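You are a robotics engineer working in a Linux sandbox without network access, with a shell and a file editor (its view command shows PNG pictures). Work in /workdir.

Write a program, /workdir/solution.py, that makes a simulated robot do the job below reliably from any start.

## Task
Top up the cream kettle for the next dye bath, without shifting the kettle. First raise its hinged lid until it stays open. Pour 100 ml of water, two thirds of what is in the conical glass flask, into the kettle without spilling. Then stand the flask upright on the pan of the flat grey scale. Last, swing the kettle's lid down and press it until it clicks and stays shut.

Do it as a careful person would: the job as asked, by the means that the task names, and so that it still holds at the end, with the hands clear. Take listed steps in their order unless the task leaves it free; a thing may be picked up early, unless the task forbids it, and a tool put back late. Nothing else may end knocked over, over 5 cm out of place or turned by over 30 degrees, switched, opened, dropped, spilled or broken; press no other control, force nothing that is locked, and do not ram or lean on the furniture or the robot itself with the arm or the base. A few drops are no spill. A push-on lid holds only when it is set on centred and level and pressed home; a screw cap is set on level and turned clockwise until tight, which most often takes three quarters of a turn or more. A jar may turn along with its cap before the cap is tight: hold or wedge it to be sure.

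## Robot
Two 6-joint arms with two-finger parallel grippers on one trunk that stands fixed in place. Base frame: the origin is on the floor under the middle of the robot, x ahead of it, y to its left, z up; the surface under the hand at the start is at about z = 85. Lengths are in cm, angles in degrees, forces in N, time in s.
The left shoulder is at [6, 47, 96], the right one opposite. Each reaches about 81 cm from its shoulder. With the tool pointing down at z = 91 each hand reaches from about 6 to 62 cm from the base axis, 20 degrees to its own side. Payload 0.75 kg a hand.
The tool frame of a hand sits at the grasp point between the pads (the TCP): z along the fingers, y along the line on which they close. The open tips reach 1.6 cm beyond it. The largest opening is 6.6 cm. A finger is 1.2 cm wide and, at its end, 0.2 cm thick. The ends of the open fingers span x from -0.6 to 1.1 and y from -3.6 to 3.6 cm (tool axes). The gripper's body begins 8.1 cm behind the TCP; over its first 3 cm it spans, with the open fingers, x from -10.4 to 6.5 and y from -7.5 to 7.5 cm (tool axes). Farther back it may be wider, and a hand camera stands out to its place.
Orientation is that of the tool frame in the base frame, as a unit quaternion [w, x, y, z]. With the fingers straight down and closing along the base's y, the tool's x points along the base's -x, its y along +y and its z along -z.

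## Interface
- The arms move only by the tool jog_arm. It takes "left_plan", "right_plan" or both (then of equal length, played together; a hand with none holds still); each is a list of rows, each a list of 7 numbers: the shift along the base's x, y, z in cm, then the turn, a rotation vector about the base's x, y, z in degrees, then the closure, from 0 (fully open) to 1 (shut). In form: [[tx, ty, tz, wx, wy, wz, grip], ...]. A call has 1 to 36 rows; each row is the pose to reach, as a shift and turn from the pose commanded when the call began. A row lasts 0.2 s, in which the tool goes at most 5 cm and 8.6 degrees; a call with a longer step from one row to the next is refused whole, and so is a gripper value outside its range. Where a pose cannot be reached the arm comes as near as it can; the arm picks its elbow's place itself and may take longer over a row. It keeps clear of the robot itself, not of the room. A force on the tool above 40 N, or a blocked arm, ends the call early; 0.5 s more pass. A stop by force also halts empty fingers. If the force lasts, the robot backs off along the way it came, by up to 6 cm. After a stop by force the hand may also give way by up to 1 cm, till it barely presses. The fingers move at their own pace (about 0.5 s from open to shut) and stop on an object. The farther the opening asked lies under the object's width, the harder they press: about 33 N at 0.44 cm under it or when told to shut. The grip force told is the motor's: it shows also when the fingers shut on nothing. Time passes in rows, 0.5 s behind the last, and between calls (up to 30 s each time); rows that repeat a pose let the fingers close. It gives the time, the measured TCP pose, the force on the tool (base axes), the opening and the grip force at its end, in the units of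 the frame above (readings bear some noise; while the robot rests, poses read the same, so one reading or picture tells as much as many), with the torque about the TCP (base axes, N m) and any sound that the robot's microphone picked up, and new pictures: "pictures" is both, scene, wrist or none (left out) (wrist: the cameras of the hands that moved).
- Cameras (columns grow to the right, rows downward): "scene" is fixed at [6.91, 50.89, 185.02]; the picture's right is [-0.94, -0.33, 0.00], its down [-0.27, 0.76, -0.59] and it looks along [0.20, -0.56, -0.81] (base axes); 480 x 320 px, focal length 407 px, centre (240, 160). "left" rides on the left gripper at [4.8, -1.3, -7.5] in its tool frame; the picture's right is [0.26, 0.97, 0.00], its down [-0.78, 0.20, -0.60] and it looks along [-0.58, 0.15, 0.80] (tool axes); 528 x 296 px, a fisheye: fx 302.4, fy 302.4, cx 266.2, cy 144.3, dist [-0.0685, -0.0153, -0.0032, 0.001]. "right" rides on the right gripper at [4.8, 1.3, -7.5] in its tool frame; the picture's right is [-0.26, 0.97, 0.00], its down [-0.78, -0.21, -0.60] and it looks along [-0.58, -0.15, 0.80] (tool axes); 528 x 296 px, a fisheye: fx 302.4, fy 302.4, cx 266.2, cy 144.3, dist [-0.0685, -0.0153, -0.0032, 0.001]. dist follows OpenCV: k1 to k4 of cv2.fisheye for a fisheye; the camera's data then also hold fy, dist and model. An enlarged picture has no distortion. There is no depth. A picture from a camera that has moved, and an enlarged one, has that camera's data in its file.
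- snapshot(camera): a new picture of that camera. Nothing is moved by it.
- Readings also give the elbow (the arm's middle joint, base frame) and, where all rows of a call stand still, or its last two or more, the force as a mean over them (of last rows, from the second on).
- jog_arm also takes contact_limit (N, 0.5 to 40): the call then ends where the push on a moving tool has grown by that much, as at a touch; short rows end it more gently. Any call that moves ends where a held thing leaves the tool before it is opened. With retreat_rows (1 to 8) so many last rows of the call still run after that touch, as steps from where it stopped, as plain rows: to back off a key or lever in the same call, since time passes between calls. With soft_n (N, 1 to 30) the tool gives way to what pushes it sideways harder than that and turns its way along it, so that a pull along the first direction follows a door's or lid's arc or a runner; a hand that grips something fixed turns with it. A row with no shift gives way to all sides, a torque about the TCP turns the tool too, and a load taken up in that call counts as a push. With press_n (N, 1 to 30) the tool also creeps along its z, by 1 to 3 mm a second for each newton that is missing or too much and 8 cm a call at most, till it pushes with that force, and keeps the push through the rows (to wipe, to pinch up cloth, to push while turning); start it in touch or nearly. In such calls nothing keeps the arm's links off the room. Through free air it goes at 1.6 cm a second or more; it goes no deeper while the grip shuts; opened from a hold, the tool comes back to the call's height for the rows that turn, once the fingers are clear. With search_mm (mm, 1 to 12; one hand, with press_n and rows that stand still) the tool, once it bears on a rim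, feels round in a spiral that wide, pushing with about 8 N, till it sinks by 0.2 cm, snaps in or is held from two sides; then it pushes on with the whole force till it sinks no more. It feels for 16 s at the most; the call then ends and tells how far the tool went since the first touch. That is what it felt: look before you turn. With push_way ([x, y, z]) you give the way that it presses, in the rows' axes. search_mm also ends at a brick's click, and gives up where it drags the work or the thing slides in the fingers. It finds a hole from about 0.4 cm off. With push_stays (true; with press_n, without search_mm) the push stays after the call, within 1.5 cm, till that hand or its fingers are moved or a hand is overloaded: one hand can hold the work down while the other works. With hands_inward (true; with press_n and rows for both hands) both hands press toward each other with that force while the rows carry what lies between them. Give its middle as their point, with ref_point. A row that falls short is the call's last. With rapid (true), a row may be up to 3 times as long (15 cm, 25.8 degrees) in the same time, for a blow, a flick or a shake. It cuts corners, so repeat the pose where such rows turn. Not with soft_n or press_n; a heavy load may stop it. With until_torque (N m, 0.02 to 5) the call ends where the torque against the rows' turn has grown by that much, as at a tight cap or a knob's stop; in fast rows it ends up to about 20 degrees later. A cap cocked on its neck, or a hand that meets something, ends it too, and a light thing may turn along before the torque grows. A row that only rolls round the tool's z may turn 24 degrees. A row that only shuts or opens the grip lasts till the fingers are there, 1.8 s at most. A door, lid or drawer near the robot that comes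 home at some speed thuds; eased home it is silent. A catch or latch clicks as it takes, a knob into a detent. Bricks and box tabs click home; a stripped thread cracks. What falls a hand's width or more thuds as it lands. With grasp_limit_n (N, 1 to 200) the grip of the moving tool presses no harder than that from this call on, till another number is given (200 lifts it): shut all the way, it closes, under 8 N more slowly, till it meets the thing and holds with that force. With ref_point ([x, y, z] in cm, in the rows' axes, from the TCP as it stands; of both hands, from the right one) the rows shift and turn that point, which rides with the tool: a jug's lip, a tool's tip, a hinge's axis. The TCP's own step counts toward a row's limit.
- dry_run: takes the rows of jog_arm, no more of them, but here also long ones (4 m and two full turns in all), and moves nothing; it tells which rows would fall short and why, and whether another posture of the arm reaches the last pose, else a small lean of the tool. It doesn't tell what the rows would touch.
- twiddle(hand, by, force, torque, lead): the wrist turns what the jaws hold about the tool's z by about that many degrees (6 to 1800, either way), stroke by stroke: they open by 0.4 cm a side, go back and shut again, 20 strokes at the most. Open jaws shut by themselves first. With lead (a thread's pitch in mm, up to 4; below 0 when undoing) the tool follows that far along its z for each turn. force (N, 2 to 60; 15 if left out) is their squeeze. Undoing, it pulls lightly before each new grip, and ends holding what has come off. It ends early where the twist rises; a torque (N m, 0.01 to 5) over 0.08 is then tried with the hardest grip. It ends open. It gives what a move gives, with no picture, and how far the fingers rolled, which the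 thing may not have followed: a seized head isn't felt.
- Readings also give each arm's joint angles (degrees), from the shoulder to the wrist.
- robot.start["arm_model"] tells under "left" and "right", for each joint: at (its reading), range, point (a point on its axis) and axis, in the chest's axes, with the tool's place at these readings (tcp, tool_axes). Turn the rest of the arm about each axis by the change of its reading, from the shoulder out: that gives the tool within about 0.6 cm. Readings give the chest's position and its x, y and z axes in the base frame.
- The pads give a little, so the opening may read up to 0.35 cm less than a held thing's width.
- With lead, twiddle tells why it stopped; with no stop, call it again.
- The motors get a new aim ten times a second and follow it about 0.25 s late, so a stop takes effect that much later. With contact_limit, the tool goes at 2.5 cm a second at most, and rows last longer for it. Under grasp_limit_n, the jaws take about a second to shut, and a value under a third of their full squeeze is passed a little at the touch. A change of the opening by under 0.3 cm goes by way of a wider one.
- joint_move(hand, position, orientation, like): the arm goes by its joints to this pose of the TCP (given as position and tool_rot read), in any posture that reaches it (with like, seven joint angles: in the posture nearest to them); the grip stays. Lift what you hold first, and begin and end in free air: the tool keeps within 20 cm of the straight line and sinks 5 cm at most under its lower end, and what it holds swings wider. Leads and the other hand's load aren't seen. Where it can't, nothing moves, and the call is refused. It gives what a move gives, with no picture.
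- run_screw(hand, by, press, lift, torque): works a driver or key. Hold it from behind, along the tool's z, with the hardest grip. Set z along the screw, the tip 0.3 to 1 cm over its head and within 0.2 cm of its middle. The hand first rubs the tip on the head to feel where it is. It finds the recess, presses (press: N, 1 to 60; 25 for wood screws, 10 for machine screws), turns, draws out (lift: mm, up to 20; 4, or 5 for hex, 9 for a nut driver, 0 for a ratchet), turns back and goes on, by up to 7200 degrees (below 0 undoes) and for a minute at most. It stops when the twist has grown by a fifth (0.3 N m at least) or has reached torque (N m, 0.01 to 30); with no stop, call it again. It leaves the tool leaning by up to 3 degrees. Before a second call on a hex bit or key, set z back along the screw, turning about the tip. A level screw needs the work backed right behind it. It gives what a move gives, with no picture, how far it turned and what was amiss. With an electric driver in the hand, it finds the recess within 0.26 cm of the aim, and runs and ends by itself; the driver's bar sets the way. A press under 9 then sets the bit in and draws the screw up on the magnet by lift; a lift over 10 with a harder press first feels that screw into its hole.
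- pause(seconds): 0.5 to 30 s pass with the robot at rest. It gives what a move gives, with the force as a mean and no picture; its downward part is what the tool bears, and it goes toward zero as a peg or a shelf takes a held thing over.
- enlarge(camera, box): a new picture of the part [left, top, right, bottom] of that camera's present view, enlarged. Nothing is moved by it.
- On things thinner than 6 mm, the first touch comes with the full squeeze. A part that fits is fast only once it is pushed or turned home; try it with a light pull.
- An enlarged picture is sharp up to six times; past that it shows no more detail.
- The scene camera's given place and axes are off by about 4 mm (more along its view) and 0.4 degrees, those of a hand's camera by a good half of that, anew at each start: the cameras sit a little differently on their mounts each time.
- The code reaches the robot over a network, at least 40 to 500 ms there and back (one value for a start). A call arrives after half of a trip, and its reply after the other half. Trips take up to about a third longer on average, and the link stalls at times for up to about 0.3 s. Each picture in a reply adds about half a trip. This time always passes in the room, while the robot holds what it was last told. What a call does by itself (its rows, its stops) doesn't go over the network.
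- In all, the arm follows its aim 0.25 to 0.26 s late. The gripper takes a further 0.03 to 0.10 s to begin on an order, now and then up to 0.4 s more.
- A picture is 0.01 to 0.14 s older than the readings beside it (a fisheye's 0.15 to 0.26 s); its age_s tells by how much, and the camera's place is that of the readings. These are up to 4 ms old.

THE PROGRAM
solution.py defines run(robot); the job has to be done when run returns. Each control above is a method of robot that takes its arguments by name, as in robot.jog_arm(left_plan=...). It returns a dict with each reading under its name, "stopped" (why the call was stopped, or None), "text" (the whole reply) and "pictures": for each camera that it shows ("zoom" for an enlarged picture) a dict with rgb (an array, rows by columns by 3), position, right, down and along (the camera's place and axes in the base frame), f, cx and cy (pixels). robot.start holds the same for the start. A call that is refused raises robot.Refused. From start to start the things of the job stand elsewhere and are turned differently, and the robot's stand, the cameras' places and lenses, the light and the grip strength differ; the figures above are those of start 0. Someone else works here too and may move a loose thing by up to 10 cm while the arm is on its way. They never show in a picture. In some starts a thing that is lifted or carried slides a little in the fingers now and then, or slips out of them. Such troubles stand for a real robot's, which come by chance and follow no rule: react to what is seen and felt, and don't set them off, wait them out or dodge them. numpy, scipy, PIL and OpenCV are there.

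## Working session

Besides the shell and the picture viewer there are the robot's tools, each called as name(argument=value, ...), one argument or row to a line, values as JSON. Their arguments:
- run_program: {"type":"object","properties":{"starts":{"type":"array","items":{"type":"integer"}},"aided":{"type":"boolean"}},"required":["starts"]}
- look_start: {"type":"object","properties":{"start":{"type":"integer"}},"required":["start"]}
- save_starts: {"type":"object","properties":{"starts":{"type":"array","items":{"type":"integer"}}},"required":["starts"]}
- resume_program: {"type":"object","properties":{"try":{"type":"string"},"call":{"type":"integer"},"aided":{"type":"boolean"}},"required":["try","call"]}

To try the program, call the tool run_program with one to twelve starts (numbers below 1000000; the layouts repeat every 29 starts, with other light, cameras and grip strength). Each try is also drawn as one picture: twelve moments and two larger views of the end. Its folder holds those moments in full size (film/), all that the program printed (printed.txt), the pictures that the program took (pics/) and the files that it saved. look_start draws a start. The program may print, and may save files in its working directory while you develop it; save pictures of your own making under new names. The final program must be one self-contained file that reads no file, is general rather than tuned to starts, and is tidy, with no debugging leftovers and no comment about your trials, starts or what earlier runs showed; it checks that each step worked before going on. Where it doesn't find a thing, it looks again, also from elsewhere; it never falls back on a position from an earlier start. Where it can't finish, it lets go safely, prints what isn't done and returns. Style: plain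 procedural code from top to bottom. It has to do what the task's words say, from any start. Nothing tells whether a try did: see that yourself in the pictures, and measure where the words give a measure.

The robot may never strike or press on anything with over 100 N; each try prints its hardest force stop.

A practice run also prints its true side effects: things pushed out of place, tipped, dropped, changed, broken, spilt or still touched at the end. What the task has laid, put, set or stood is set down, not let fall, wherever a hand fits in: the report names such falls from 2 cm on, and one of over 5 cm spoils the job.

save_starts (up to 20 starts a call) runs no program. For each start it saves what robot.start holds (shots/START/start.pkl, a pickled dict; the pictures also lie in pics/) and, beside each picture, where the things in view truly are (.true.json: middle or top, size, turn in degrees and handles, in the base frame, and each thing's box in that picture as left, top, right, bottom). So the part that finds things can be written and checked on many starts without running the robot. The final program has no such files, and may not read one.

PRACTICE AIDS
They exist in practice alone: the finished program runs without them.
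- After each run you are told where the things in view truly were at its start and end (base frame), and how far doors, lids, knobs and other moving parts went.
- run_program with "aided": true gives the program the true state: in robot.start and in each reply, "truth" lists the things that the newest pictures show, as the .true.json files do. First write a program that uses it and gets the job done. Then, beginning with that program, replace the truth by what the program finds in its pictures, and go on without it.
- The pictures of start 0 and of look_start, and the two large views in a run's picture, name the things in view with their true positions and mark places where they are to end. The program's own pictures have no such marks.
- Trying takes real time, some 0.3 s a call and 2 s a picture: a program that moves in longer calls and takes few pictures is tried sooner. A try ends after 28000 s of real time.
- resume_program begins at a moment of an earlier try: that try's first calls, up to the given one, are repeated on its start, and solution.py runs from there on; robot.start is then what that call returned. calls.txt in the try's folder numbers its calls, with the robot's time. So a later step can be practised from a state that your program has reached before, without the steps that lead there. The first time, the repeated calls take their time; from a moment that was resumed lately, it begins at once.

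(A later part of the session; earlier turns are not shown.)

```bash
cd /workdir; ls; ls src dev runs; wc -l src/*.py dev/*.py; cat src/p1.py
```

```text
dev
pics
runs
shots
solution.py
src
start0
tab.py
dev:
K.pkl
b.sh
boxes.py
e1.py
e2.py
e3.py
e4.py
e5.py
ed.py
ffit.py
hook.py
kcal.py
kfit.py
kshape.py
lib.py
mont.py
plan.py
t1.py
t2.py
t3.py
t4.py
t5.py
t6.py
t7.py
t8.py
vis.py
x1.py
x2.py
x3.py
x4.py

runs:
002_start1
004_start3
004_start9
005_start3
006_start3
007_start0
007_start13
007_start15
007_start16
007_start2
007_start9
008_start13
008_start2
008_start3
009_start21
009_start27
010_start21
010_start27
011_start2
011_start3
012_start3
013_start1
013_start13
013_start3
014_start3
015_start3

src:
p1.py
p2.py
p3.py
p4.py
p5.py
  259 src/p1.py
  204 src/p2.py
  324 src/p3.py
   75 src/p4.py
   95 src/p5.py
   20 dev/boxes.py
   19 dev/e1.py
   24 dev/e2.py
   24 dev/e3.py
   22 dev/e4.py
   13 dev/e5.py
    4 dev/ed.py
   49 dev/ffit.py
   58 dev/hook.py
   66 dev/kcal.py
   75 dev/kfit.py
   48 dev/kshape.py
  101 dev/lib.py
   14 dev/mont.py
   63 dev/plan.py
   23 dev/t1.py
   14 dev/t2.py
   19 dev/t3.py
   14 dev/t4.py
   18 dev/t5.py
   51 dev/t6.py
    7 dev/t7.py
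   14 dev/t8.py
   62 dev/vis.py
   13 dev/x1.py
   29 dev/x2.py
   25 dev/x3.py
    8 dev/x4.py
 1854 total
"""Top up the kettle from the flask, stand the flask on the scale and shut the lid.

The things are found by fitting their outlines to the pictures. The same fits correct the arms'
joint readings, so all poses below are true poses (4 x 4, cm) and all angles are in degrees.
"""
import itertools

import cv2
import numpy as np
from numpy.linalg import inv, norm
from scipy.spatial.transform import Rotation

UP = np.array([0., 0., 1.])
TABLE = 85.

# The arms. Joints: waist, upper arm (0 is upright), elbow, forearm roll, wrist pitch, wrist roll.
SHOULDER = {'left': np.array([6., 47., 96.]), 'right': np.array([6., -47., 96.])}
SIDE = {'left': -1, 'right': 1}
UPPER_ARM, FOREARM, HAND = 30.59, 30., 19.97
TOOL_AXES = np.array([[0., 0., 1.], [0., 1., 0.], [-1., 0., 0.]])
LOWEST = np.array([-175., -92.7, 5., -175., -105., -175.])
HIGHEST = np.array([175., 81.3, 166.8, 175., 126., 175.])
PARKED = np.array([0., -15., 75., 0., 85., 0.])
OPENING = 6.6

# The things, each in its own frame on the table. Profiles are (radius, height).
KETTLE_WALL = np.array([(7.94, 1.34), (7.91, 2.72), (7.14, 10.), (5.98, 19.57)])  # handle at +x
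LID = np.array([(5.9, 19.6), (5.9, 20.03), (3.56, 20.5), (1.78, 20.65)])
LID_FRONT = -4.28
HINGE = np.array([6.2, 0., 19.9])
KNOB = np.array([-1.28, 0., 22.1])
KNOB_CAP = np.array([(1., -.42), (1.19, -.15), (1.19, .15), (1., .42)])
LID_OPEN = 82.
FLASK_CONE = np.array([(4.19, .4), (1.7, 10.75)])
FLASK_LIP = np.array([(1.77, 14.2), (1.87, 14.35), (1.77, 14.5)])
FLASK_INSIDE = np.array([(4.16, .27), (1.45, 10.1), (1.45, 14.5)])
SCALE_SIZE = np.array([10.95, 8.45, 1.8])  # half length, half width, height; display at -x
PAN = np.array([1.8, 0., 1.8])
MIDDLE = {'kettle': 14., 'flask': 6., 'scale': 1.8}
RADIUS = {'kettle': 16., 'flask': 10., 'scale': 14.}
FULL_ML, POUR_ML = 150., 100.

now = {}    # the newest readings, and what the program knows of the job
world = {}  # places (x, y, yaw) of the things, and the errors of the arms and cameras
views = []  # the fits that `world` rests on


# ---------------------------------------------------------------------------------- geometry

def rot(vector):
    return cv2.Rodrigues(np.radians(np.asarray(vector, float)))[0]


def rotvec(matrix):
    return np.degrees(cv2.Rodrigues(np.ascontiguousarray(matrix[:3, :3]))[0].ravel())


def unit(v):
    return v / norm(v, axis=-1, keepdims=True)


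def heading(azimuth, elevation=0.):
    a, e = np.radians([azimuth, elevation])
    return np.array([np.cos(a) * np.cos(e), np.sin(a) * np.cos(e), np.sin(e)])


def bearing(v):
    return np.degrees(np.arctan2(v[1], v[0]))


def pose(place=(0, 0, 0), turn=(0, 0, 0)):
    matrix = np.eye(4)
    matrix[:3, :3] = rot(turn) if np.ndim(turn) == 1 else turn
    matrix[:3, 3] = place
    return matrix


def about(point, turn):
    return pose(point, turn) @ pose(-np.asarray(point))


def apply(matrix, points):
    return points @ matrix[:3, :3].T + matrix[:3, 3]


def axes(z, y):
    return np.column_stack([np.cross(y, z), y, z])


def standing(place):
    return pose([place[0], place[1], TABLE], [0, 0, place[2]])


def lid_turn(angle):
    return about(HINGE, [0, angle, 0])


def forward(hand, q):
    """The tool's pose, the elbow and the wrist at these joint angles."""
    upper = rot([0, 0, q[0]]) @ rot([0, q[1] - 90, 0])
    fore = upper @ rot([0, q[2], 0])
    tool = fore @ rot([q[3], 0, 0]) @ rot([0, q[4], 0]) @ rot([q[5], 0, 0])
    elbow = SHOULDER[hand] + UPPER_ARM * upper[:, 0]
    wrist = elbow + FOREARM * fore[:, 0]
    return pose(wrist + HAND * tool[:, 0], tool @ TOOL_AXES), elbow, wrist


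def inverse(hand, tool):
    """The postures (wrist bent one way or the other) that put the tool at this pose."""
    w = tool[:3, 3] - HAND * tool[:3, 2] - SHOULDER[hand]
    d = norm(w)
    if not 10 < d < UPPER_ARM + FOREARM - .3:
        return []
    bend = np.degrees(np.arccos((d * d - UPPER_ARM ** 2 - FOREARM ** 2) / (2 * UPPER_ARM * FOREARM)))
    lean = 90 - np.degrees(np.arcsin(w[2] / d)
                           + np.arccos((UPPER_ARM ** 2 + d * d - FOREARM ** 2) / (2 * UPPER_ARM * d)))
    m = (rot([0, 0, bearing(w)]) @ rot([0, lean - 90 + bend, 0])).T @ tool[:3, :3] @ TOOL_AXES.T
    pitch = np.degrees(np.arccos(np.clip(m[0, 0], -1, 1)))
    return [np.array([bearing(w), lean, bend, bearing([-s * m[2, 0], s * m[1, 0]]), s * pitch,
                      bearing([s * m[0, 2], s * m[0, 1]])]) for s in (1, -1)]


def read_joints(hand):
    j, s = now[hand + '_joint angles'], SIDE[hand]
    return np.array([s * j[0], j[1] + 11.3, j[3] - 11.2, s * j[4], j[5], s * j[6]])


def joints(hand):
    return read_joints(hand) + world[hand][6:]


def tool_pose(hand):
    return forward(hand, joints(hand))[0]


# ------------------------------------------------------------------------------------ shapes

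def rings(profile, n=72):
    a = np.linspace(0, 2 * np.pi, n, endpoint=False)
    return np.vstack([np.column_stack([r * np.cos(a), r * np.sin(a), np.full(n, z)]) for r, z in profile])


def curve(points, gap, closed=False, flat=None):
    """Evenly spaced edge points along a line: rows of place and direction."""
    flat = points if flat is None else flat
    if closed:
        points, flat = np.vstack([points, points[:1]]), np.vstack([flat, flat[:1]])
    run = np.r_[0, np.cumsum(norm(np.diff(flat, axis=0), axis=1))]
    at = np.arange(gap / 2, run[-1], gap)
    here, ahead = (np.column_stack([np.interp(at + d, run, c) for c in points.T]) for d in (0, .02))
    return np.hstack([here, ahead - here])


def outline(points, eye, gap):
    """The edge points round a convex body as seen from the eye."""
    sight = points.mean(0) - eye
    seen = (points - eye) @ axes(unit(sight), unit(np.cross(sight, [.3, .9, .1])))
    flat = seen[:, :2] / seen[:, 2:] * norm(sight)
    hull = cv2.convexHull(flat.astype(np.float32), returnPoints=False)[:, 0]
    return curve(points[hull], gap, True, flat[hull])


def corner(u, v):
    """The signed distance from the region where both u and v are below zero."""
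    return np.hypot(np.maximum(u, 0), np.maximum(v, 0)) + np.minimum(np.maximum(u, v), 0)


def kettle_gap(points, angle):
    """How far points of the kettle's frame lie outside its body, handle, lid and knob."""
    x, y, z = points.T
    body = corner(np.hypot(x, y) - np.interp(z, *KETTLE_WALL.T[::-1]), z - KETTLE_WALL[-1, 1])
    handle = corner(np.hypot(corner(x - 10.4, abs(z - 11) - 4.8) - 2.2, y) - 1.13, 5 - x)
    on_lid = apply(lid_turn(-angle), points)
    x, y, z = on_lid.T
    r = np.hypot(x, y)
    lid = corner(np.maximum(r - LID[0, 0], LID_FRONT - x),
                 np.maximum(LID[0, 1] - z, z - np.interp(r, *LID[:0:-1].T)))
    x, y, z = (on_lid - KNOB).T
    return np.min([body, handle, lid, corner(np.hypot(x, y) - 1.19, abs(z) - .42)], axis=0)


def unhidden(edge, eye, angle):
    rays = edge[:, None, :3] + unit(eye - edge[:, :3])[:, None] * np.arange(.6, 24, .4)[:, None]
    return edge[kettle_gap(rays.reshape(-1, 3), angle).reshape(len(edge), -1).min(1) > -.18]


def facing(edge, eye):
    return ((eye - edge[:, :3]) * edge[:, :3])[:, :2].sum(1) > 0


def lid_edges(eye, angle):
    lid = rings(LID)
    lid[:, 0] = np.maximum(lid[:, 0], LID_FRONT)
    rim = outline(apply(lid_turn(angle), lid), eye, .4)
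    if angle < 10:
        rim = rim[~facing(rim, eye) | (rim[:, 0] < LID_FRONT + .3)]
    knob = outline(apply(lid_turn(angle), rings(KNOB_CAP, 36) + KNOB), eye, .2)
    return unhidden(np.vstack([rim, knob]), eye, angle)


def body_edges(eye, angle):
    wall = outline(rings(KETTLE_WALL), eye, .6)
    wall = wall[(wall[:, 2] < 19.2) & ((wall[:, 0] > -4.2) | (wall[:, 2] < 12))]
    rim = curve(rings(KETTLE_WALL[-1:]), .4, True)
    rim = rim[facing(rim, eye) & (abs(rim[:, 0] - .6) < 4.8)]
    a = np.radians(np.linspace(-55, 55, 45))
    r = 5.98 + 2.11 * np.exp(-(a / .31) ** 2)
    spout = curve(np.column_stack([-r * np.cos(a), r * np.sin(a), np.full(45, 19.55)]), .4)
    grip = curve(np.array([[6.2, 0, 17.7], [10.4, 0, 18], [12.07, 0, 16.4], [12.57, 0, 14.57],
                           [12.57, 0, 5.9], [11.1, 0, 4], [8, 0, 4]]), .7)
    across = np.hstack([1.13 * unit(np.cross(grip[:, 3:], grip[:, :3] - eye)), 0 * grip[:, 3:]])
    parts = [wall, rim, spout, grip + across, grip - across]
    if eye[0] > -3 and angle < 10:
        barrel = rings([(.35, -1.9), (.35, 1.9)], 16)[:, [0, 2, 1]] + HINGE + [.1, 0, .06]
        parts.append(outline(barrel, eye, .4))
    return unhidden(np.vstack(parts), eye, angle)


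def water_profile(ml):
    """Bottom and surface of so much water in the upright flask."""
    z = np.linspace(FLASK_INSIDE[0, 1], 8, 200)
    r = np.interp(z, *FLASK_INSIDE.T[::-1])
    held = np.r_[0, np.cumsum(np.pi * (r[1:] * r[:-1]) * np.diff(z))]
    return np.array([FLASK_INSIDE[0], [np.interp(ml, held, r), np.interp(ml, held, z)]])


def glass_edges(eye, above):
    cone = outline(rings(FLASK_CONE), eye, .3)
    neck = outline(rings([FLASK_CONE[1], (1.7, 14.)]), eye, .3)
    return np.vstack([cone[(cone[:, 2] > above) & (cone[:, 2] < 10.4)],
                      neck[(neck[:, 2] > 11) & (neck[:, 2] < 13.5)], outline(rings(FLASK_LIP), eye, .25)])


def flask_edges(eye, ml):
    water = water_profile(ml)
    sides = outline(rings(water), eye, .3)
    return np.vstack([curve(rings(water[1:]), .3, True), sides[sides[:, 2] < water[1, 1] - .3],
                      glass_edges(eye, water[1, 1] + .5)])


def scale_plate():
    corners = rings([(2., SCALE_SIZE[2]), (2., SCALE_SIZE[2] - .6)], 40)
    return corners + np.sign(corners + 1e-6) * np.r_[SCALE_SIZE[:2] - 2., 0]


def scale_edges(eye):
    z = SCALE_SIZE[2]
    display = np.array([[-9.85, -3, z], [-7.45, -3, z], [-7.45, 3, z], [-9.85, 3, z]])
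    return np.vstack([outline(scale_plate(), eye, .6), curve(display, .4, True),
                      curve(rings([(.9, z + .15)]) + [-8.6, -5.5, 0], .4, True)])


def edges(thing, eye):
    """The edges that a thing shows to an eye, in its own frame and in its present state."""
    if thing == 'kettle':
        return np.vstack([body_edges(eye, now['lid']), lid_edges(eye, now['lid'])])
    return flask_edges(eye, now['ml']) if thing == 'flask' else scale_edges(eye)
```

```bash
cd /workdir; cat src/p2.py; cat src/p3.py
```

```text
# ---------------------------------------------------------------------------------- pictures

def prepare(camera, picture):
    """Adds brightness and colour layers to a picture, and notes where its camera was told to be."""
    rgb = picture['rgb'].astype(np.float32)
    r, g, b = np.log(rgb + 12).transpose(2, 0, 1)
    layers = np.dstack([np.log(rgb.mean(2) + 12), 1.2 * (r - b), 1.2 * (g - (r + b) / 2)])
    told = pose(picture['position'], np.column_stack([picture[k] for k in ('right', 'down', 'along')]))
    pic = dict(picture, camera=camera, layers=cv2.GaussianBlur(layers, (0, 0), .7), mount=told,
               usable=np.pad(np.ones(np.subtract(r.shape, 6), np.uint8), 3))
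    if camera != 'scene':
        pic['joints'] = read_joints(camera)
        pic['mount'] = inv(forward(camera, pic['joints'])[0]) @ told
        finger = np.array([[.9, 0, 1.9], [-.9, 0, 1.9], [.9, .6, 1.9], [-1.9, 0, -6], [1.9, 0, -4],
                           [1.9, 3.2, -3], [1.9, 3.2, -5.5], [-1.9, 3.2, -6]])
        finger[:, 1] += now[camera + '_gripper_width'] / 2 - .15
        for s in (1, -1):
            uv = project(pic, apply(inv(pic['mount']), finger * [1, s, 1]))
            cv2.fillConvexPoly(pic['usable'], cv2.convexHull(np.clip(uv, -9e3, 9e3).astype(np.int32)), 0)
    return pic


def camera_pose(pic, errors):
    e = errors[pic['camera']]
    mount = pose(pic['mount'][:3, 3] + e[:3], rot(e[3:6]) @ pic['mount'][:3, :3])
    return mount if pic['camera'] == 'scene' else forward(pic['camera'], pic['joints'] + e[6:])[0] @ mount


def project(pic, points):
    """Pixels of points that are given in the camera's frame."""
    xy, z = points[..., :2], points[..., 2:]
    if pic.get('model') == 'fisheye':
        r = norm(xy, axis=-1, keepdims=True) + 1e-9
        t = np.minimum(np.arctan2(r, z), 1.45)
        size = t * np.polyval([*pic['dist'][::-1], 1], t * t) / r
    else:
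        size = 1 / np.maximum(z, .5)
    return [pic['cx'], pic['cy']] + pic['f'] * xy * size


def sample(image, uv, border=cv2.BORDER_REPLICATE):
    return cv2.remap(image, (uv - .5).astype(np.float32), None, cv2.INTER_LINEAR, borderMode=border)


def in_picture(pic, seen, edge):
    """The edge points that the picture shows, their pixels and their normals."""
    uv = project(pic, apply(seen, edge[:, :3]))
    along = unit(project(pic, apply(seen, edge[:, :3] + edge[:, 3:])) - uv + 1e-12)
    shown = sample(pic['usable'], uv[None], cv2.BORDER_CONSTANT)[0] > 0
    return edge[shown, :3], uv[shown], along[shown, ::-1] * [1, -1]


def match(pic, uv, normal, reach):
    """How far along its normal each point's best edge lies, and how clear that edge is."""
    steps = np.arange(-reach - 1, reach + 1.01, .5)
    line = uv[:, None] + normal[:, None] * steps[:, None]
    colour = np.mean([sample(pic['layers'], line + normal[:, None, ::-1] * [k, -k]) for k in range(-2, 3)], 0)
    strength = norm(colour[:, 4:] - colour[:, :-4], axis=2)
    before, here, after = strength[:, :-2], strength[:, 1:-1], strength[:, 2:]
    clear = np.where((here > before) & (here >= after), here / (here + .12), 0)
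    best = np.arange(len(uv)), (clear * np.exp(-(steps[3:-3] / reach) ** 2)).argmax(1)
    fine = .5 * (before - after)[best] / ((before - 2 * here + after)[best] - 1e-9)
    return steps[3:-3][best[1]] + .5 * np.clip(fine, -1, 1), clear[best]


def edge_maps(pic):
    """For twelve directions, how clear an edge of that direction lies near each pixel."""
    if 'maps' not in pic:
        dx, dy = cv2.Sobel(pic['layers'], -1, 1, 0) / 4, cv2.Sobel(pic['layers'], -1, 0, 1) / 4
        slopes = [norm(dx * c + dy * s, axis=2) for c, s, _ in map(heading, range(0, 180, 15))]
        pure = [np.maximum(slopes[k] - slopes[k - 6], 0) * pic['usable'] for k in range(12)]
        pic['maps'] = np.array([cv2.GaussianBlur(m / (m + .12), (0, 0), 1.3) for m in pure], np.float32)
    return pic['maps']


def slide(pic, guesses, shape, span):
    """Slides each guessed pose over the picture by up to span pixels; gives the best."""
    maps = np.pad(edge_maps(pic), ((0, 0), (span, span), (span, span)))
    best = -1, guesses[0]
    for seen in guesses:
        edge = shape(inv(seen)[:3, 3])
        _, uv, normal = in_picture(pic, seen, edge)
        score = np.zeros((2 * span + 1,) * 2)
        for (u, v), k in zip(uv.astype(int), np.round(bearing(normal.T) / 15).astype(int) % 12):
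            score += maps[k, v:v + 2 * span + 1, u:u + 2 * span + 1]
        score /= np.sqrt(len(edge))
        if score.max() > best[0]:
            dv, du = np.subtract(np.unravel_index(score.argmax(), score.shape), span)
            best = score.max(), pose(turn=np.degrees([-dv, du, 0]) / pic['f']) @ seen
    return best[1]


def nudge(step, middle):
    return pose(step[:3]) @ about(middle * UP, step[3:])


def difference(a, b, middle):
    """The step that nudges pose a to pose b."""
    d = inv(a) @ b
    return np.r_[apply(d, middle * UP) - middle * UP, rotvec(d)]


def fit(pic, seen, shape, middle, slack, reaches=(8, 5, 3, 2.5)):
    """Fits a shape's pose in the camera's frame to the picture's edges, within about this slack."""
    start, prior = seen, np.diag(1 / np.square(slack))
    for reach in reaches:
        edge = shape(inv(seen)[:3, 3])
        points, uv, normal = in_picture(pic, seen, edge)
        if len(points) < 30:
            return dict(seen=seen, quality=0.)
        offset, clear = match(pic, uv, normal, reach)
        slope = np.column_stack([((project(pic, apply(seen, points + d)) - uv) * normal).sum(1) * 100
                                 for d in np.eye(3) / 100])
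        slope = np.hstack([slope, np.radians(np.cross(points - middle * UP, slope))])
        pull, step = prior @ difference(seen, start, middle), np.zeros(6)
        for _ in range(6):
            weight = clear ** 2 / (1 + ((slope @ step - offset) / max(.7, reach / 4)) ** 2)
            sure = (slope.T * weight) @ slope
            step = np.linalg.solve(sure + prior, slope.T @ (weight * offset) + pull)
        seen = seen @ nudge(step, middle)
    miss = offset - slope @ step
    return dict(seen=seen, sure=sure, rest=np.linalg.solve(sure + prior / 50, slope.T @ (weight * miss)),
                quality=np.mean(clear * np.exp(-(miss / 1.5) ** 2)) * min(1, 2.5 * len(points) / len(edge)))


def misfit(view, guess):
    seen = inv(camera_pose(view, guess)) @ standing(guess[view['place']])
    return view['weight'] @ (difference(view['seen'], seen, view['middle']) - view['rest'])


def remember(pic, thing, found):
    """Adds a fit to the views, and works out the places and errors that suit all views best."""
    shape_error = np.diag(np.square([.04, .04, .04, .15, .15, .3]))
    values, vectors = np.linalg.eigh(inv(inv(found['sure'] / 2 + 1e-6 * np.eye(6)) + shape_error))
    views.append(dict(found, place=thing, middle=MIDDLE[thing], camera=pic['camera'], mount=pic['mount'],
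                      joints=pic.get('joints'), weight=(vectors * np.sqrt(abs(values))).T))
    spread = {'scene': [.5] * 3 + [.3] * 3, 'left': [.18] * 3 + [.2] * 3 + [2.5] * 6}
    spread['right'] = spread['left']
    ends = np.cumsum([len(v) for v in world.values()])
    columns = {name: np.arange(end - len(world[name]), end) for name, end in zip(world, ends)}
    prior = np.concatenate([1 / np.square(spread.get(name, [30.] * 3)) for name in world])
    for trust in (30, 10, 4, 4):
        total = np.diag(prior)
        pull = -prior * np.concatenate([v * (name in spread) for name, v in world.items()])
        for view in views:
            miss, slope = misfit(view, world), np.zeros((6, len(prior)))
            for name in (view['camera'], view['place']):
                for column, d in zip(columns[name], np.eye(len(world[name])) / 50):
                    slope[:, column] = 50 * (misfit(view, {**world, name: world[name] + d}) - miss)
            weight = 1 / (1 + (norm(miss) / trust) ** 2)
            total += weight * slope.T @ slope
            pull -= weight * slope.T @ miss
        step = np.linalg.solve(total, pull)
        for name in world:
            world[name] = world[name] + step[columns[name]]


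def forget(thing):
    """A thing has left its place. Its old views still tell of the arms' errors."""
    if thing in world:
        former = f'{thing} before view {len(views)}'
        world[former] = world.pop(thing)
        for view in views:
            if view['place'] == thing:
                view['place'] = former


def blob(thing, eye):
    """The border of the patch by which a thing stands out from the bench."""
    if thing == 'kettle':
        wall = outline(rings(KETTLE_WALL), eye, 1.5)
        rim = outline(rings(KETTLE_WALL[-1:]), eye, 1.) * [1, 1, 1, -1, -1, -1]
        return np.vstack([wall[wall[:, 2] < 19], rim[unit(rim[:, :2]) @ unit(eye[:2]) > .3]])
    if thing == 'flask':
        return outline(rings(water_profile(now['ml'])), eye, .6)
    return outline(scale_plate(), eye, 1.5)


def candidates(pic, thing):
    """The likeliest places on the bench: the kettle is lighter than it, water and scale are greyer."""
    camera = camera_pose(pic, world)
    layer = cv2.GaussianBlur(pic['layers'] @ np.float32([1, 0, 0] if thing == 'kettle' else [.4, -1, 0]),
                             (0, 0), .8)
    gap, band = (.5, .5) if thing == 'flask' else (1., 1.)
    grid = np.array([[x, y, 0] for x in np.arange(-4, 4, gap) for y in np.arange(-4, 4, gap)])
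    found = []
    for x, y, yaw in itertools.product(range(20, 70, 8), range(-60, 61, 8),
                                       range(-90, 90, 10) if thing == 'scale' else [0]):
        seen = inv(camera) @ standing([x, y, yaw])
        points, _, normal = in_picture(pic, seen, border := blob(thing, inv(seen)[:3, 3]))
        if len(points) < .6 * len(border):
            continue
        uv = project(pic, apply(seen, points + (grid @ rot([0, 0, yaw]))[:, None]))
        out = normal * band * pic['f'] / norm(seen[:3, 3])
        contrast = np.tanh((sample(layer, uv - out) - sample(layer, uv + out)) / .25)
        score = contrast.mean(1) - .5 * contrast.std(1)
        found.append((score.max(), *(grid[score.argmax()] + [x, y, yaw])))
    places = []
    for _, *place in sorted(found, reverse=True):
        if len(places) < 4 and all(norm(np.subtract(place, other)[:2]) > 4 for other in places):
            places.append(np.array(place))
    return places


# -------------------------------------------------------------------------------------- room

def arm_balls(hand, q, opening):
    """Balls (x, y, z, radius) that cover the arm. The first four are the ends of the fingers."""
    tool, elbow, wrist = forward(hand, q)
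    finger = [(.2, .2, .9, .8), (0, .5, -1.2, .7), (0, .8, -2.8, 1.1), (0, 1.3, -4.6, 1.6), (0, 1.6, -6.8, 1.9)]
    balls = np.array([(x, s * (opening / 2 + y), z, r) for x, y, z, r in finger for s in (1, -1)] + [
        (0, 5.3, -9.8, 2.5), (0, -5.3, -9.8, 2.5), (0, 2.6, -9.8, 2.8), (0, -2.6, -9.8, 2.8),
        (5.3, 1.3 * SIDE[hand], -8.2, 1.5), (3.5, 0, -9.8, 1.8), (-4.5, 0, -10.5, 2.2), (-7.8, 0, -10.4, 3.1),
        (0, 0, -13.5, 3.5), (0, 0, -17, 3.5), (0, 0, -20, 4)])
    balls[:, :3] = apply(tool, balls[:, :3])
    return np.vstack([balls, np.c_[np.linspace(wrist, elbow, 8)[1:], np.full(7, 4.)]])


def clearance(hand, q, opening=OPENING, lid=None, at=None, load=None):
    """The least gap between the arm, with the flask that it holds, and all that is round it.

    at names a thing that the hand is taking hold of; load is the flask's pose in the tool's frame.
    """
    balls = arm_balls(hand, q, opening)
    x, y, z, r = balls.T
    gaps = [z - r - TABLE - 2, np.maximum(68 - x, z - 120) - r, np.hypot(x + 3, y) - r - 6,
            corner(np.hypot(x - SHOULDER[hand][0], y - SHOULDER[hand][1]) - 4, z - 100) - r]
    if 'flask' in world and load is None and at != 'flask':
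        gaps.append(corner(np.hypot(x - world['flask'][0], y - world['flask'][1]) - 4.2, z - TABLE - 16.5) - r)
    if 'kettle' in world:
        if load is not None:
            glass = apply(forward(hand, q)[0] @ load, GLASS)
            balls = np.vstack([balls, np.c_[glass, np.zeros(len(glass))]])
        balls = balls[4:] if at == 'kettle' else balls
        near = apply(inv(standing(world['kettle'])), balls[:, :3])
        gaps.append(np.minimum(kettle_gap(near, now['lid'] if lid is None else lid),
                               norm(near - [-6.3, 0, 17.7], axis=1) - 2.4) - balls[:, 3])
    return min(gap.min() for gap in gaps)


GLASS = rings([(np.interp(z, *FLASK_CONE.T[::-1]), z) for z in np.linspace(0, 14.5, 9)], 12)


def comfortable(q):
    """Away from the joints' stops and from the postures in which the tool is hard to steer."""
    return min((q - LOWEST).min(), (HIGHEST - q).min()) > 6 and 22 < q[2] < 150 and 13 < abs(q[4]) < 93


def between(a, b, step=2., turn=5.):
    """Poses on the straight way from a to b, b included."""
    twist = rotvec(b[:3, :3] @ a[:3, :3].T)
    n = int(max(norm(b[:3, 3] - a[:3, 3]) / step, norm(twist) / turn)) + 1
    return [pose(a[:3, 3] + (b - a)[:3, 3] * s, rot(twist * s) @ a[:3, :3]) for s in np.arange(1, n + 1) / n]


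def trace(hand, q, poses, strict=True):
    """The joint angles that go on from q through these poses, or None."""
    path = []
    for tool in poses:
        postures = [p for p in inverse(hand, tool) if p[4] * q[4] > 0]
        if not postures or abs(postures[0] - q).max() > 60 or strict and not comfortable(postures[0]):
            return None
        q = postures[0]
        path.append(q)
    return path


def route(hand, start, goal, gap):
    """Corners of a way through joint space that keeps this gap, or None."""
    ends = [(q, clearance(hand, q) - .3) for q in (start, goal)]

    def free(a, b):
        return all(clearance(hand, q) > min(gap, *(c + abs(q - end).max() / 30 for end, c in ends))
                   for q in np.linspace(a, b, int(abs(b - a).max() / 4) + 2))

    if free(start, goal):
        return [goal]
    dice = np.random.default_rng(0)
    for wide in np.linspace(.3, 2.5, 500):
        shift = dice.normal([0, -12, -8, 0, 0, 0], [18, 15, 18, 25, 25, 25]) * wide
        for shares in ([.5], [.1, .9]):
            corners = [start + (goal - start) * s + shift for s in shares] + [goal]
            if all(comfortable(q) and clearance(hand, q) > gap for q in corners[:-1]) and all(
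                    free(a, b) for a, b in zip([start] + corners, corners)):
                return corners
    return None


# ------------------------------------------------------------------------------------ moving

def call(name, **arguments):
    reply = getattr(now['robot'], name)(**arguments)
    now.update({key: value for key, value in reply.items() if value is not None})
    return reply


def need(condition, complaint):
    if not condition:
        raise RuntimeError(complaint)


def lag(hand, q, way):
    """How far the joints trail their command, by friction and weight, when they go this way."""
    tool, elbow, wrist = forward(hand, q)
    upper, fore, grasp = np.array([elbow - SHOULDER[hand], wrist - elbow, tool[:3, 2]]) @ heading(q[0])
    on_elbow = .111 * fore + .63 * grasp
    on_shoulder = on_elbow + .203 * upper
    return (way * np.array([.24, .55 + .11 * abs(on_shoulder), .58, .33, .38, .28])
            - [0, .22 * on_shoulder, .12 * on_elbow, 0, 0, 0])


def hop(hand, aim):
    """A joint move to the posture with these readings. Tells whether the arm got there."""
    tool, s = forward(hand, aim)[0], SIDE[hand]
    like = np.array([s * aim[0], aim[1] - 11.3, 0, aim[2] + 11.2, s * aim[3], aim[4], s * aim[5]])
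    turn = np.roll(Rotation.from_matrix(tool[:3, :3]).as_quat(), 1)
    try:
        reply = call('joint_move', hand=hand, position=tool[:3, 3].tolist(), orientation=turn.tolist(),
                     like=like.tolist())
    except now['robot'].Refused:
        return False
    now[hand + ' aim'] = read_joints(hand) if reply['stopped'] else aim
    return not reply['stopped']


def travel(hand, goal, gap=4.):
    """Takes the empty hand to a posture by short joint moves. Tells whether it got there."""
    corners = route(hand, joints(hand), goal, gap)
    if corners is None:
        return False
    now[hand + ' lead'] = np.zeros((3, 6))
    for a, b in zip([joints(hand)] + corners, corners):
        for q in np.linspace(a, b, int((abs(b - a) / [30, 25, 30, 60, 45, 90]).max()) + 2)[1:]:
            aim = q - world[hand][6:] + lag(hand, q, np.sign(b - a))
            aim[4] = np.copysign(max(abs(aim[4]), 10), aim[4])
            if not hop(hand, aim):
                return False
    return True


def drive(hand, path, free=True, **options):
    """Moves through true joint angles, a row each, leading every joint by its lag.

    After a move through free air, what the joints missed goes into their next lead.
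    Gives the last reply, with the text of all.
    """
    q, way, lead = joints(hand), np.zeros(6, int), now[hand + ' lead']
    aims = [now[hand + ' aim']]
    for target in path:
        moves = abs(target - q) > .06
        way, q = np.where(moves, np.sign(target - q), way).astype(int), np.where(moves, target, q)
        aim = np.where(way, q - world[hand][6:] + lag(hand, q, way) + lead[way, range(6)], aims[-1])
        rows = len(between(forward(hand, aims[-1])[0], forward(hand, aim)[0], 4.5, 8))
        aims += list(np.linspace(aims[-1], aim, rows + 1)[1:])
    text = ''
    for first in range(0, len(aims) - 1, 36):
        start, *tools = [forward(hand, aim)[0] for aim in aims[first:first + 37]]
        plan = [[*(tool - start)[:3, 3], *rotvec(tool @ inv(start)), now[hand + ' grip']] for tool in tools]
        reply = call('jog_arm', **{hand + '_plan': np.array(plan).tolist()}, **options)
        text += reply['text']
        now[hand + ' aim'] = read_joints(hand) if reply['stopped'] else aims[first + len(plan)]
        if reply['stopped']:
            break
    if free and not reply['stopped']:
        lead[way, range(6)] = np.clip(lead[way, range(6)] + q - joints(hand), -1.5, 1.5)
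    return dict(reply, text=text)


def move(hand, *poses, step=2., turn=5., **options):
    """Moves the tool in straight lines through these poses."""
    line = [tool for a, b in zip((tool_pose(hand),) + poses, poses) for tool in between(a, b, step, turn)]
    path = trace(hand, joints(hand), line, strict=False)
    need(path, f'the {hand} arm cannot reach on')
    return drive(hand, path, **options)


def settle(hand, tool, within=.12):
    """Corrects a small miss of the tool's pose."""
    for _ in range(3):
        miss = difference(tool, tool_pose(hand), 0)
        if norm(miss[:3]) < within and norm(miss[3:]) < 5 * within or move(hand, tool)['stopped']:
            break


def grip(hand, opening, **options):
    now[hand + ' grip'] = 1 - opening / OPENING
    return call('jog_arm', **{hand + '_plan': [[0] * 6 + [now[hand + ' grip']]] * 3}, **options)


# ----------------------------------------------------------------------------------- looking

def photograph(camera, point=None, radius=None):
    """A new picture, enlarged round a point if one is given. The arms are blanked in the scene's."""
    if point is None:
        pic = prepare(camera, call('snapshot', camera=camera)['pictures'][camera])
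        now[camera + ' picture'] = pic
    else:
        whole = now[camera + ' picture']
        at = apply(inv(camera_pose(whole, world)), point)
        size = np.array(whole['usable'].shape[::-1])
        half = size / 2 * np.clip(2 * radius * whole['f'] / norm(at) / size[1], 1 / 6, .98)
        centre = np.clip(project(whole, at), half, size - half)
        box = np.r_[centre - half, centre + half].astype(int).tolist()
        pic = prepare(camera, call('enlarge', camera=camera, box=box)['pictures']['zoom'])
    if camera == 'scene':
        for hand in SIDE:
            balls = arm_balls(hand, joints(hand), now[hand + '_gripper_width'])
            at = apply(inv(camera_pose(pic, world)), balls[:, :3])
            for uv, r in zip(project(pic, at), (balls[:, 3] + .5) * pic['f'] / np.maximum(at[:, 2], 10)):
                cv2.circle(pic['usable'], np.clip(uv, -9e3, 9e3).astype(int).tolist(), int(r), 0, -1)
    return pic


def calibrated(camera):
    return camera == 'scene' or sum(view['camera'] == camera for view in views) >= 3


def examine(pic, thing, place, turns=(0,), span=14):
    """Fits a thing near a place, trying these turns of it. The fit also tells the place found."""
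    def shape(eye):
        return edges(thing, eye)

    camera = camera_pose(pic, world)
    rolls, slack = [0], [1.5, 1.5, .4, .5, .5, 6]
    if not calibrated(pic['camera']):
        rolls, span, slack = range(-8, 9, 2), 45, [2, 2, 2, 4, 4, 6]
    guesses = [pose(turn=[0, 0, roll]) @ inv(camera) @ standing(place + [0, 0, turn])
               for roll in rolls for turn in turns]
    seen = slide(pic, guesses, shape, span)
    found = fit(pic, seen, shape, MIDDLE[thing], slack)
    there = camera @ found['seen']
    middle = apply(there, MIDDLE[thing] * UP)
    sight = middle - camera[:3, 3]
    middle += sight * np.clip((TABLE + MIDDLE[thing] - middle[2]) / min(sight[2], -1), -.1, .1)
    return dict(found, at=np.r_[middle[:2], bearing(there[:, 0])])


def search(camera, thing):
    """Looks for a thing all over a camera's view of the bench, and notes it if it is found."""
    whole = photograph(camera)
    turns = {'kettle': range(0, 360, 8), 'scale': (-6, 0, 6, 174, 180, 186), 'flask': (0,)}[thing]
    for place in candidates(whole, thing):
        pic = photograph(camera, apply(standing(place), MIDDLE[thing] * UP), RADIUS[thing]) \
            if camera == 'scene' else whole
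        found = examine(pic, thing, place, turns, 40)
        if found['quality'] > GOOD[thing]:
            forget(thing)
            world[thing] = found['at']
            remember(pic, thing, found)
            return True
    return False


GOOD = {'kettle': .3, 'flask': .3, 'scale': .35}


def camera_postures(hand, target, wishes, gap):
    """Postures that turn the hand's camera to a target from (azimuth, elevation, distance, roll)."""
    postures = []
    for azimuth, elevation, distance, roll in wishes:
        along = -heading(bearing(SHOULDER[hand] - target) + azimuth, elevation)
        camera = pose(target - distance * along,
                      axes(along, np.cross(along, unit(np.cross(along, UP)))) @ rot([0, 0, roll]))
        postures += [q for q in inverse(hand, camera @ inv(now[hand + ' picture']['mount']))
                     if comfortable(q) and max(abs(q[3]), abs(q[5])) < 125 and clearance(hand, q) > gap]
    return postures


def find(thing):
    """Looks for a thing with the scene camera, and then from the hands."""
    if search('scene', thing):
        return
    forget(thing)
    for hand in (['right', 'left'] if thing == 'flask' else ['left', 'right']):
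        travel(hand, PARKED - [25 * SIDE[hand], 0, 0, 0, 0, 0])
        if search('scene', thing):
            return
        for swing in (0, 25, 50):
            if travel(hand, PARKED + [swing * SIDE[hand], 0, -10, 0, 0, 0]) and search(hand, thing):
                return
        travel(hand, PARKED)
    need(False, f'the {thing} was not found')


def has_moved(thing, hand=None):
    """Checks on a thing with the hand's camera, else the scene's, and finds it anew if it has moved."""
    for camera in [hand, 'scene'] if hand else ['scene']:
        middle = apply(standing(world[thing]), MIDDLE[thing] * UP)
        pic = photograph(camera) if camera == hand else photograph(camera, middle, RADIUS[thing])
        found = examine(pic, thing, world[thing])
        if found['quality'] > GOOD[thing]:
            change = found['at'] - world[thing]
            moved = norm(change[:2]) > .8 or thing != 'flask' and abs((change[2] + 180) % 360 - 180) > 4
            if moved:
                forget(thing)
                world[thing] = found['at']
            if moved or camera == hand:
                remember(pic, thing, found)
            return moved
    before = world[thing]
    return search('scene', thing) and norm((world[thing] - before)[:2]) > .8


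def calibrate(hand, thing, count):
    """Views a thing from postures that differ widely, which tells the errors of the arm's readings."""
    wishes = list(itertools.product(range(-75, 76, 25), (25, 40, 55), (26, 34), (-70, -35, 0, 35, 70)))
    tried = [view['joints'] for view in views if view['camera'] == hand]
    goal = len(tried) + count
    for _ in range(2 * count + 2):
        if sum(view['camera'] == hand for view in views) >= goal:
            return
        gap, here = 4. if calibrated(hand) else 7., joints(hand)
        postures = camera_postures(hand, apply(standing(world[thing]), MIDDLE[thing] * UP), wishes, gap)
        need(postures, f'the {hand} hand cannot look at the {thing}')
        weights = np.array([2, 2, 1.5, 1, 1, .7])
        q = max(postures, key=lambda q: min([110] + [norm((q - other) * weights) for other in tried])
                - .5 * abs(q - here).max())
        tried.append(q)
        if travel(hand, q, gap):
            call('pause', seconds=.5)
            has_moved(thing)
            pic = photograph(hand)
            found = examine(pic, thing, world[thing], span=30)
            if found['quality'] > GOOD[thing]:
                remember(pic, thing, found)
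    need(calibrated(hand), f'the {hand} camera does not show the {thing}')
```

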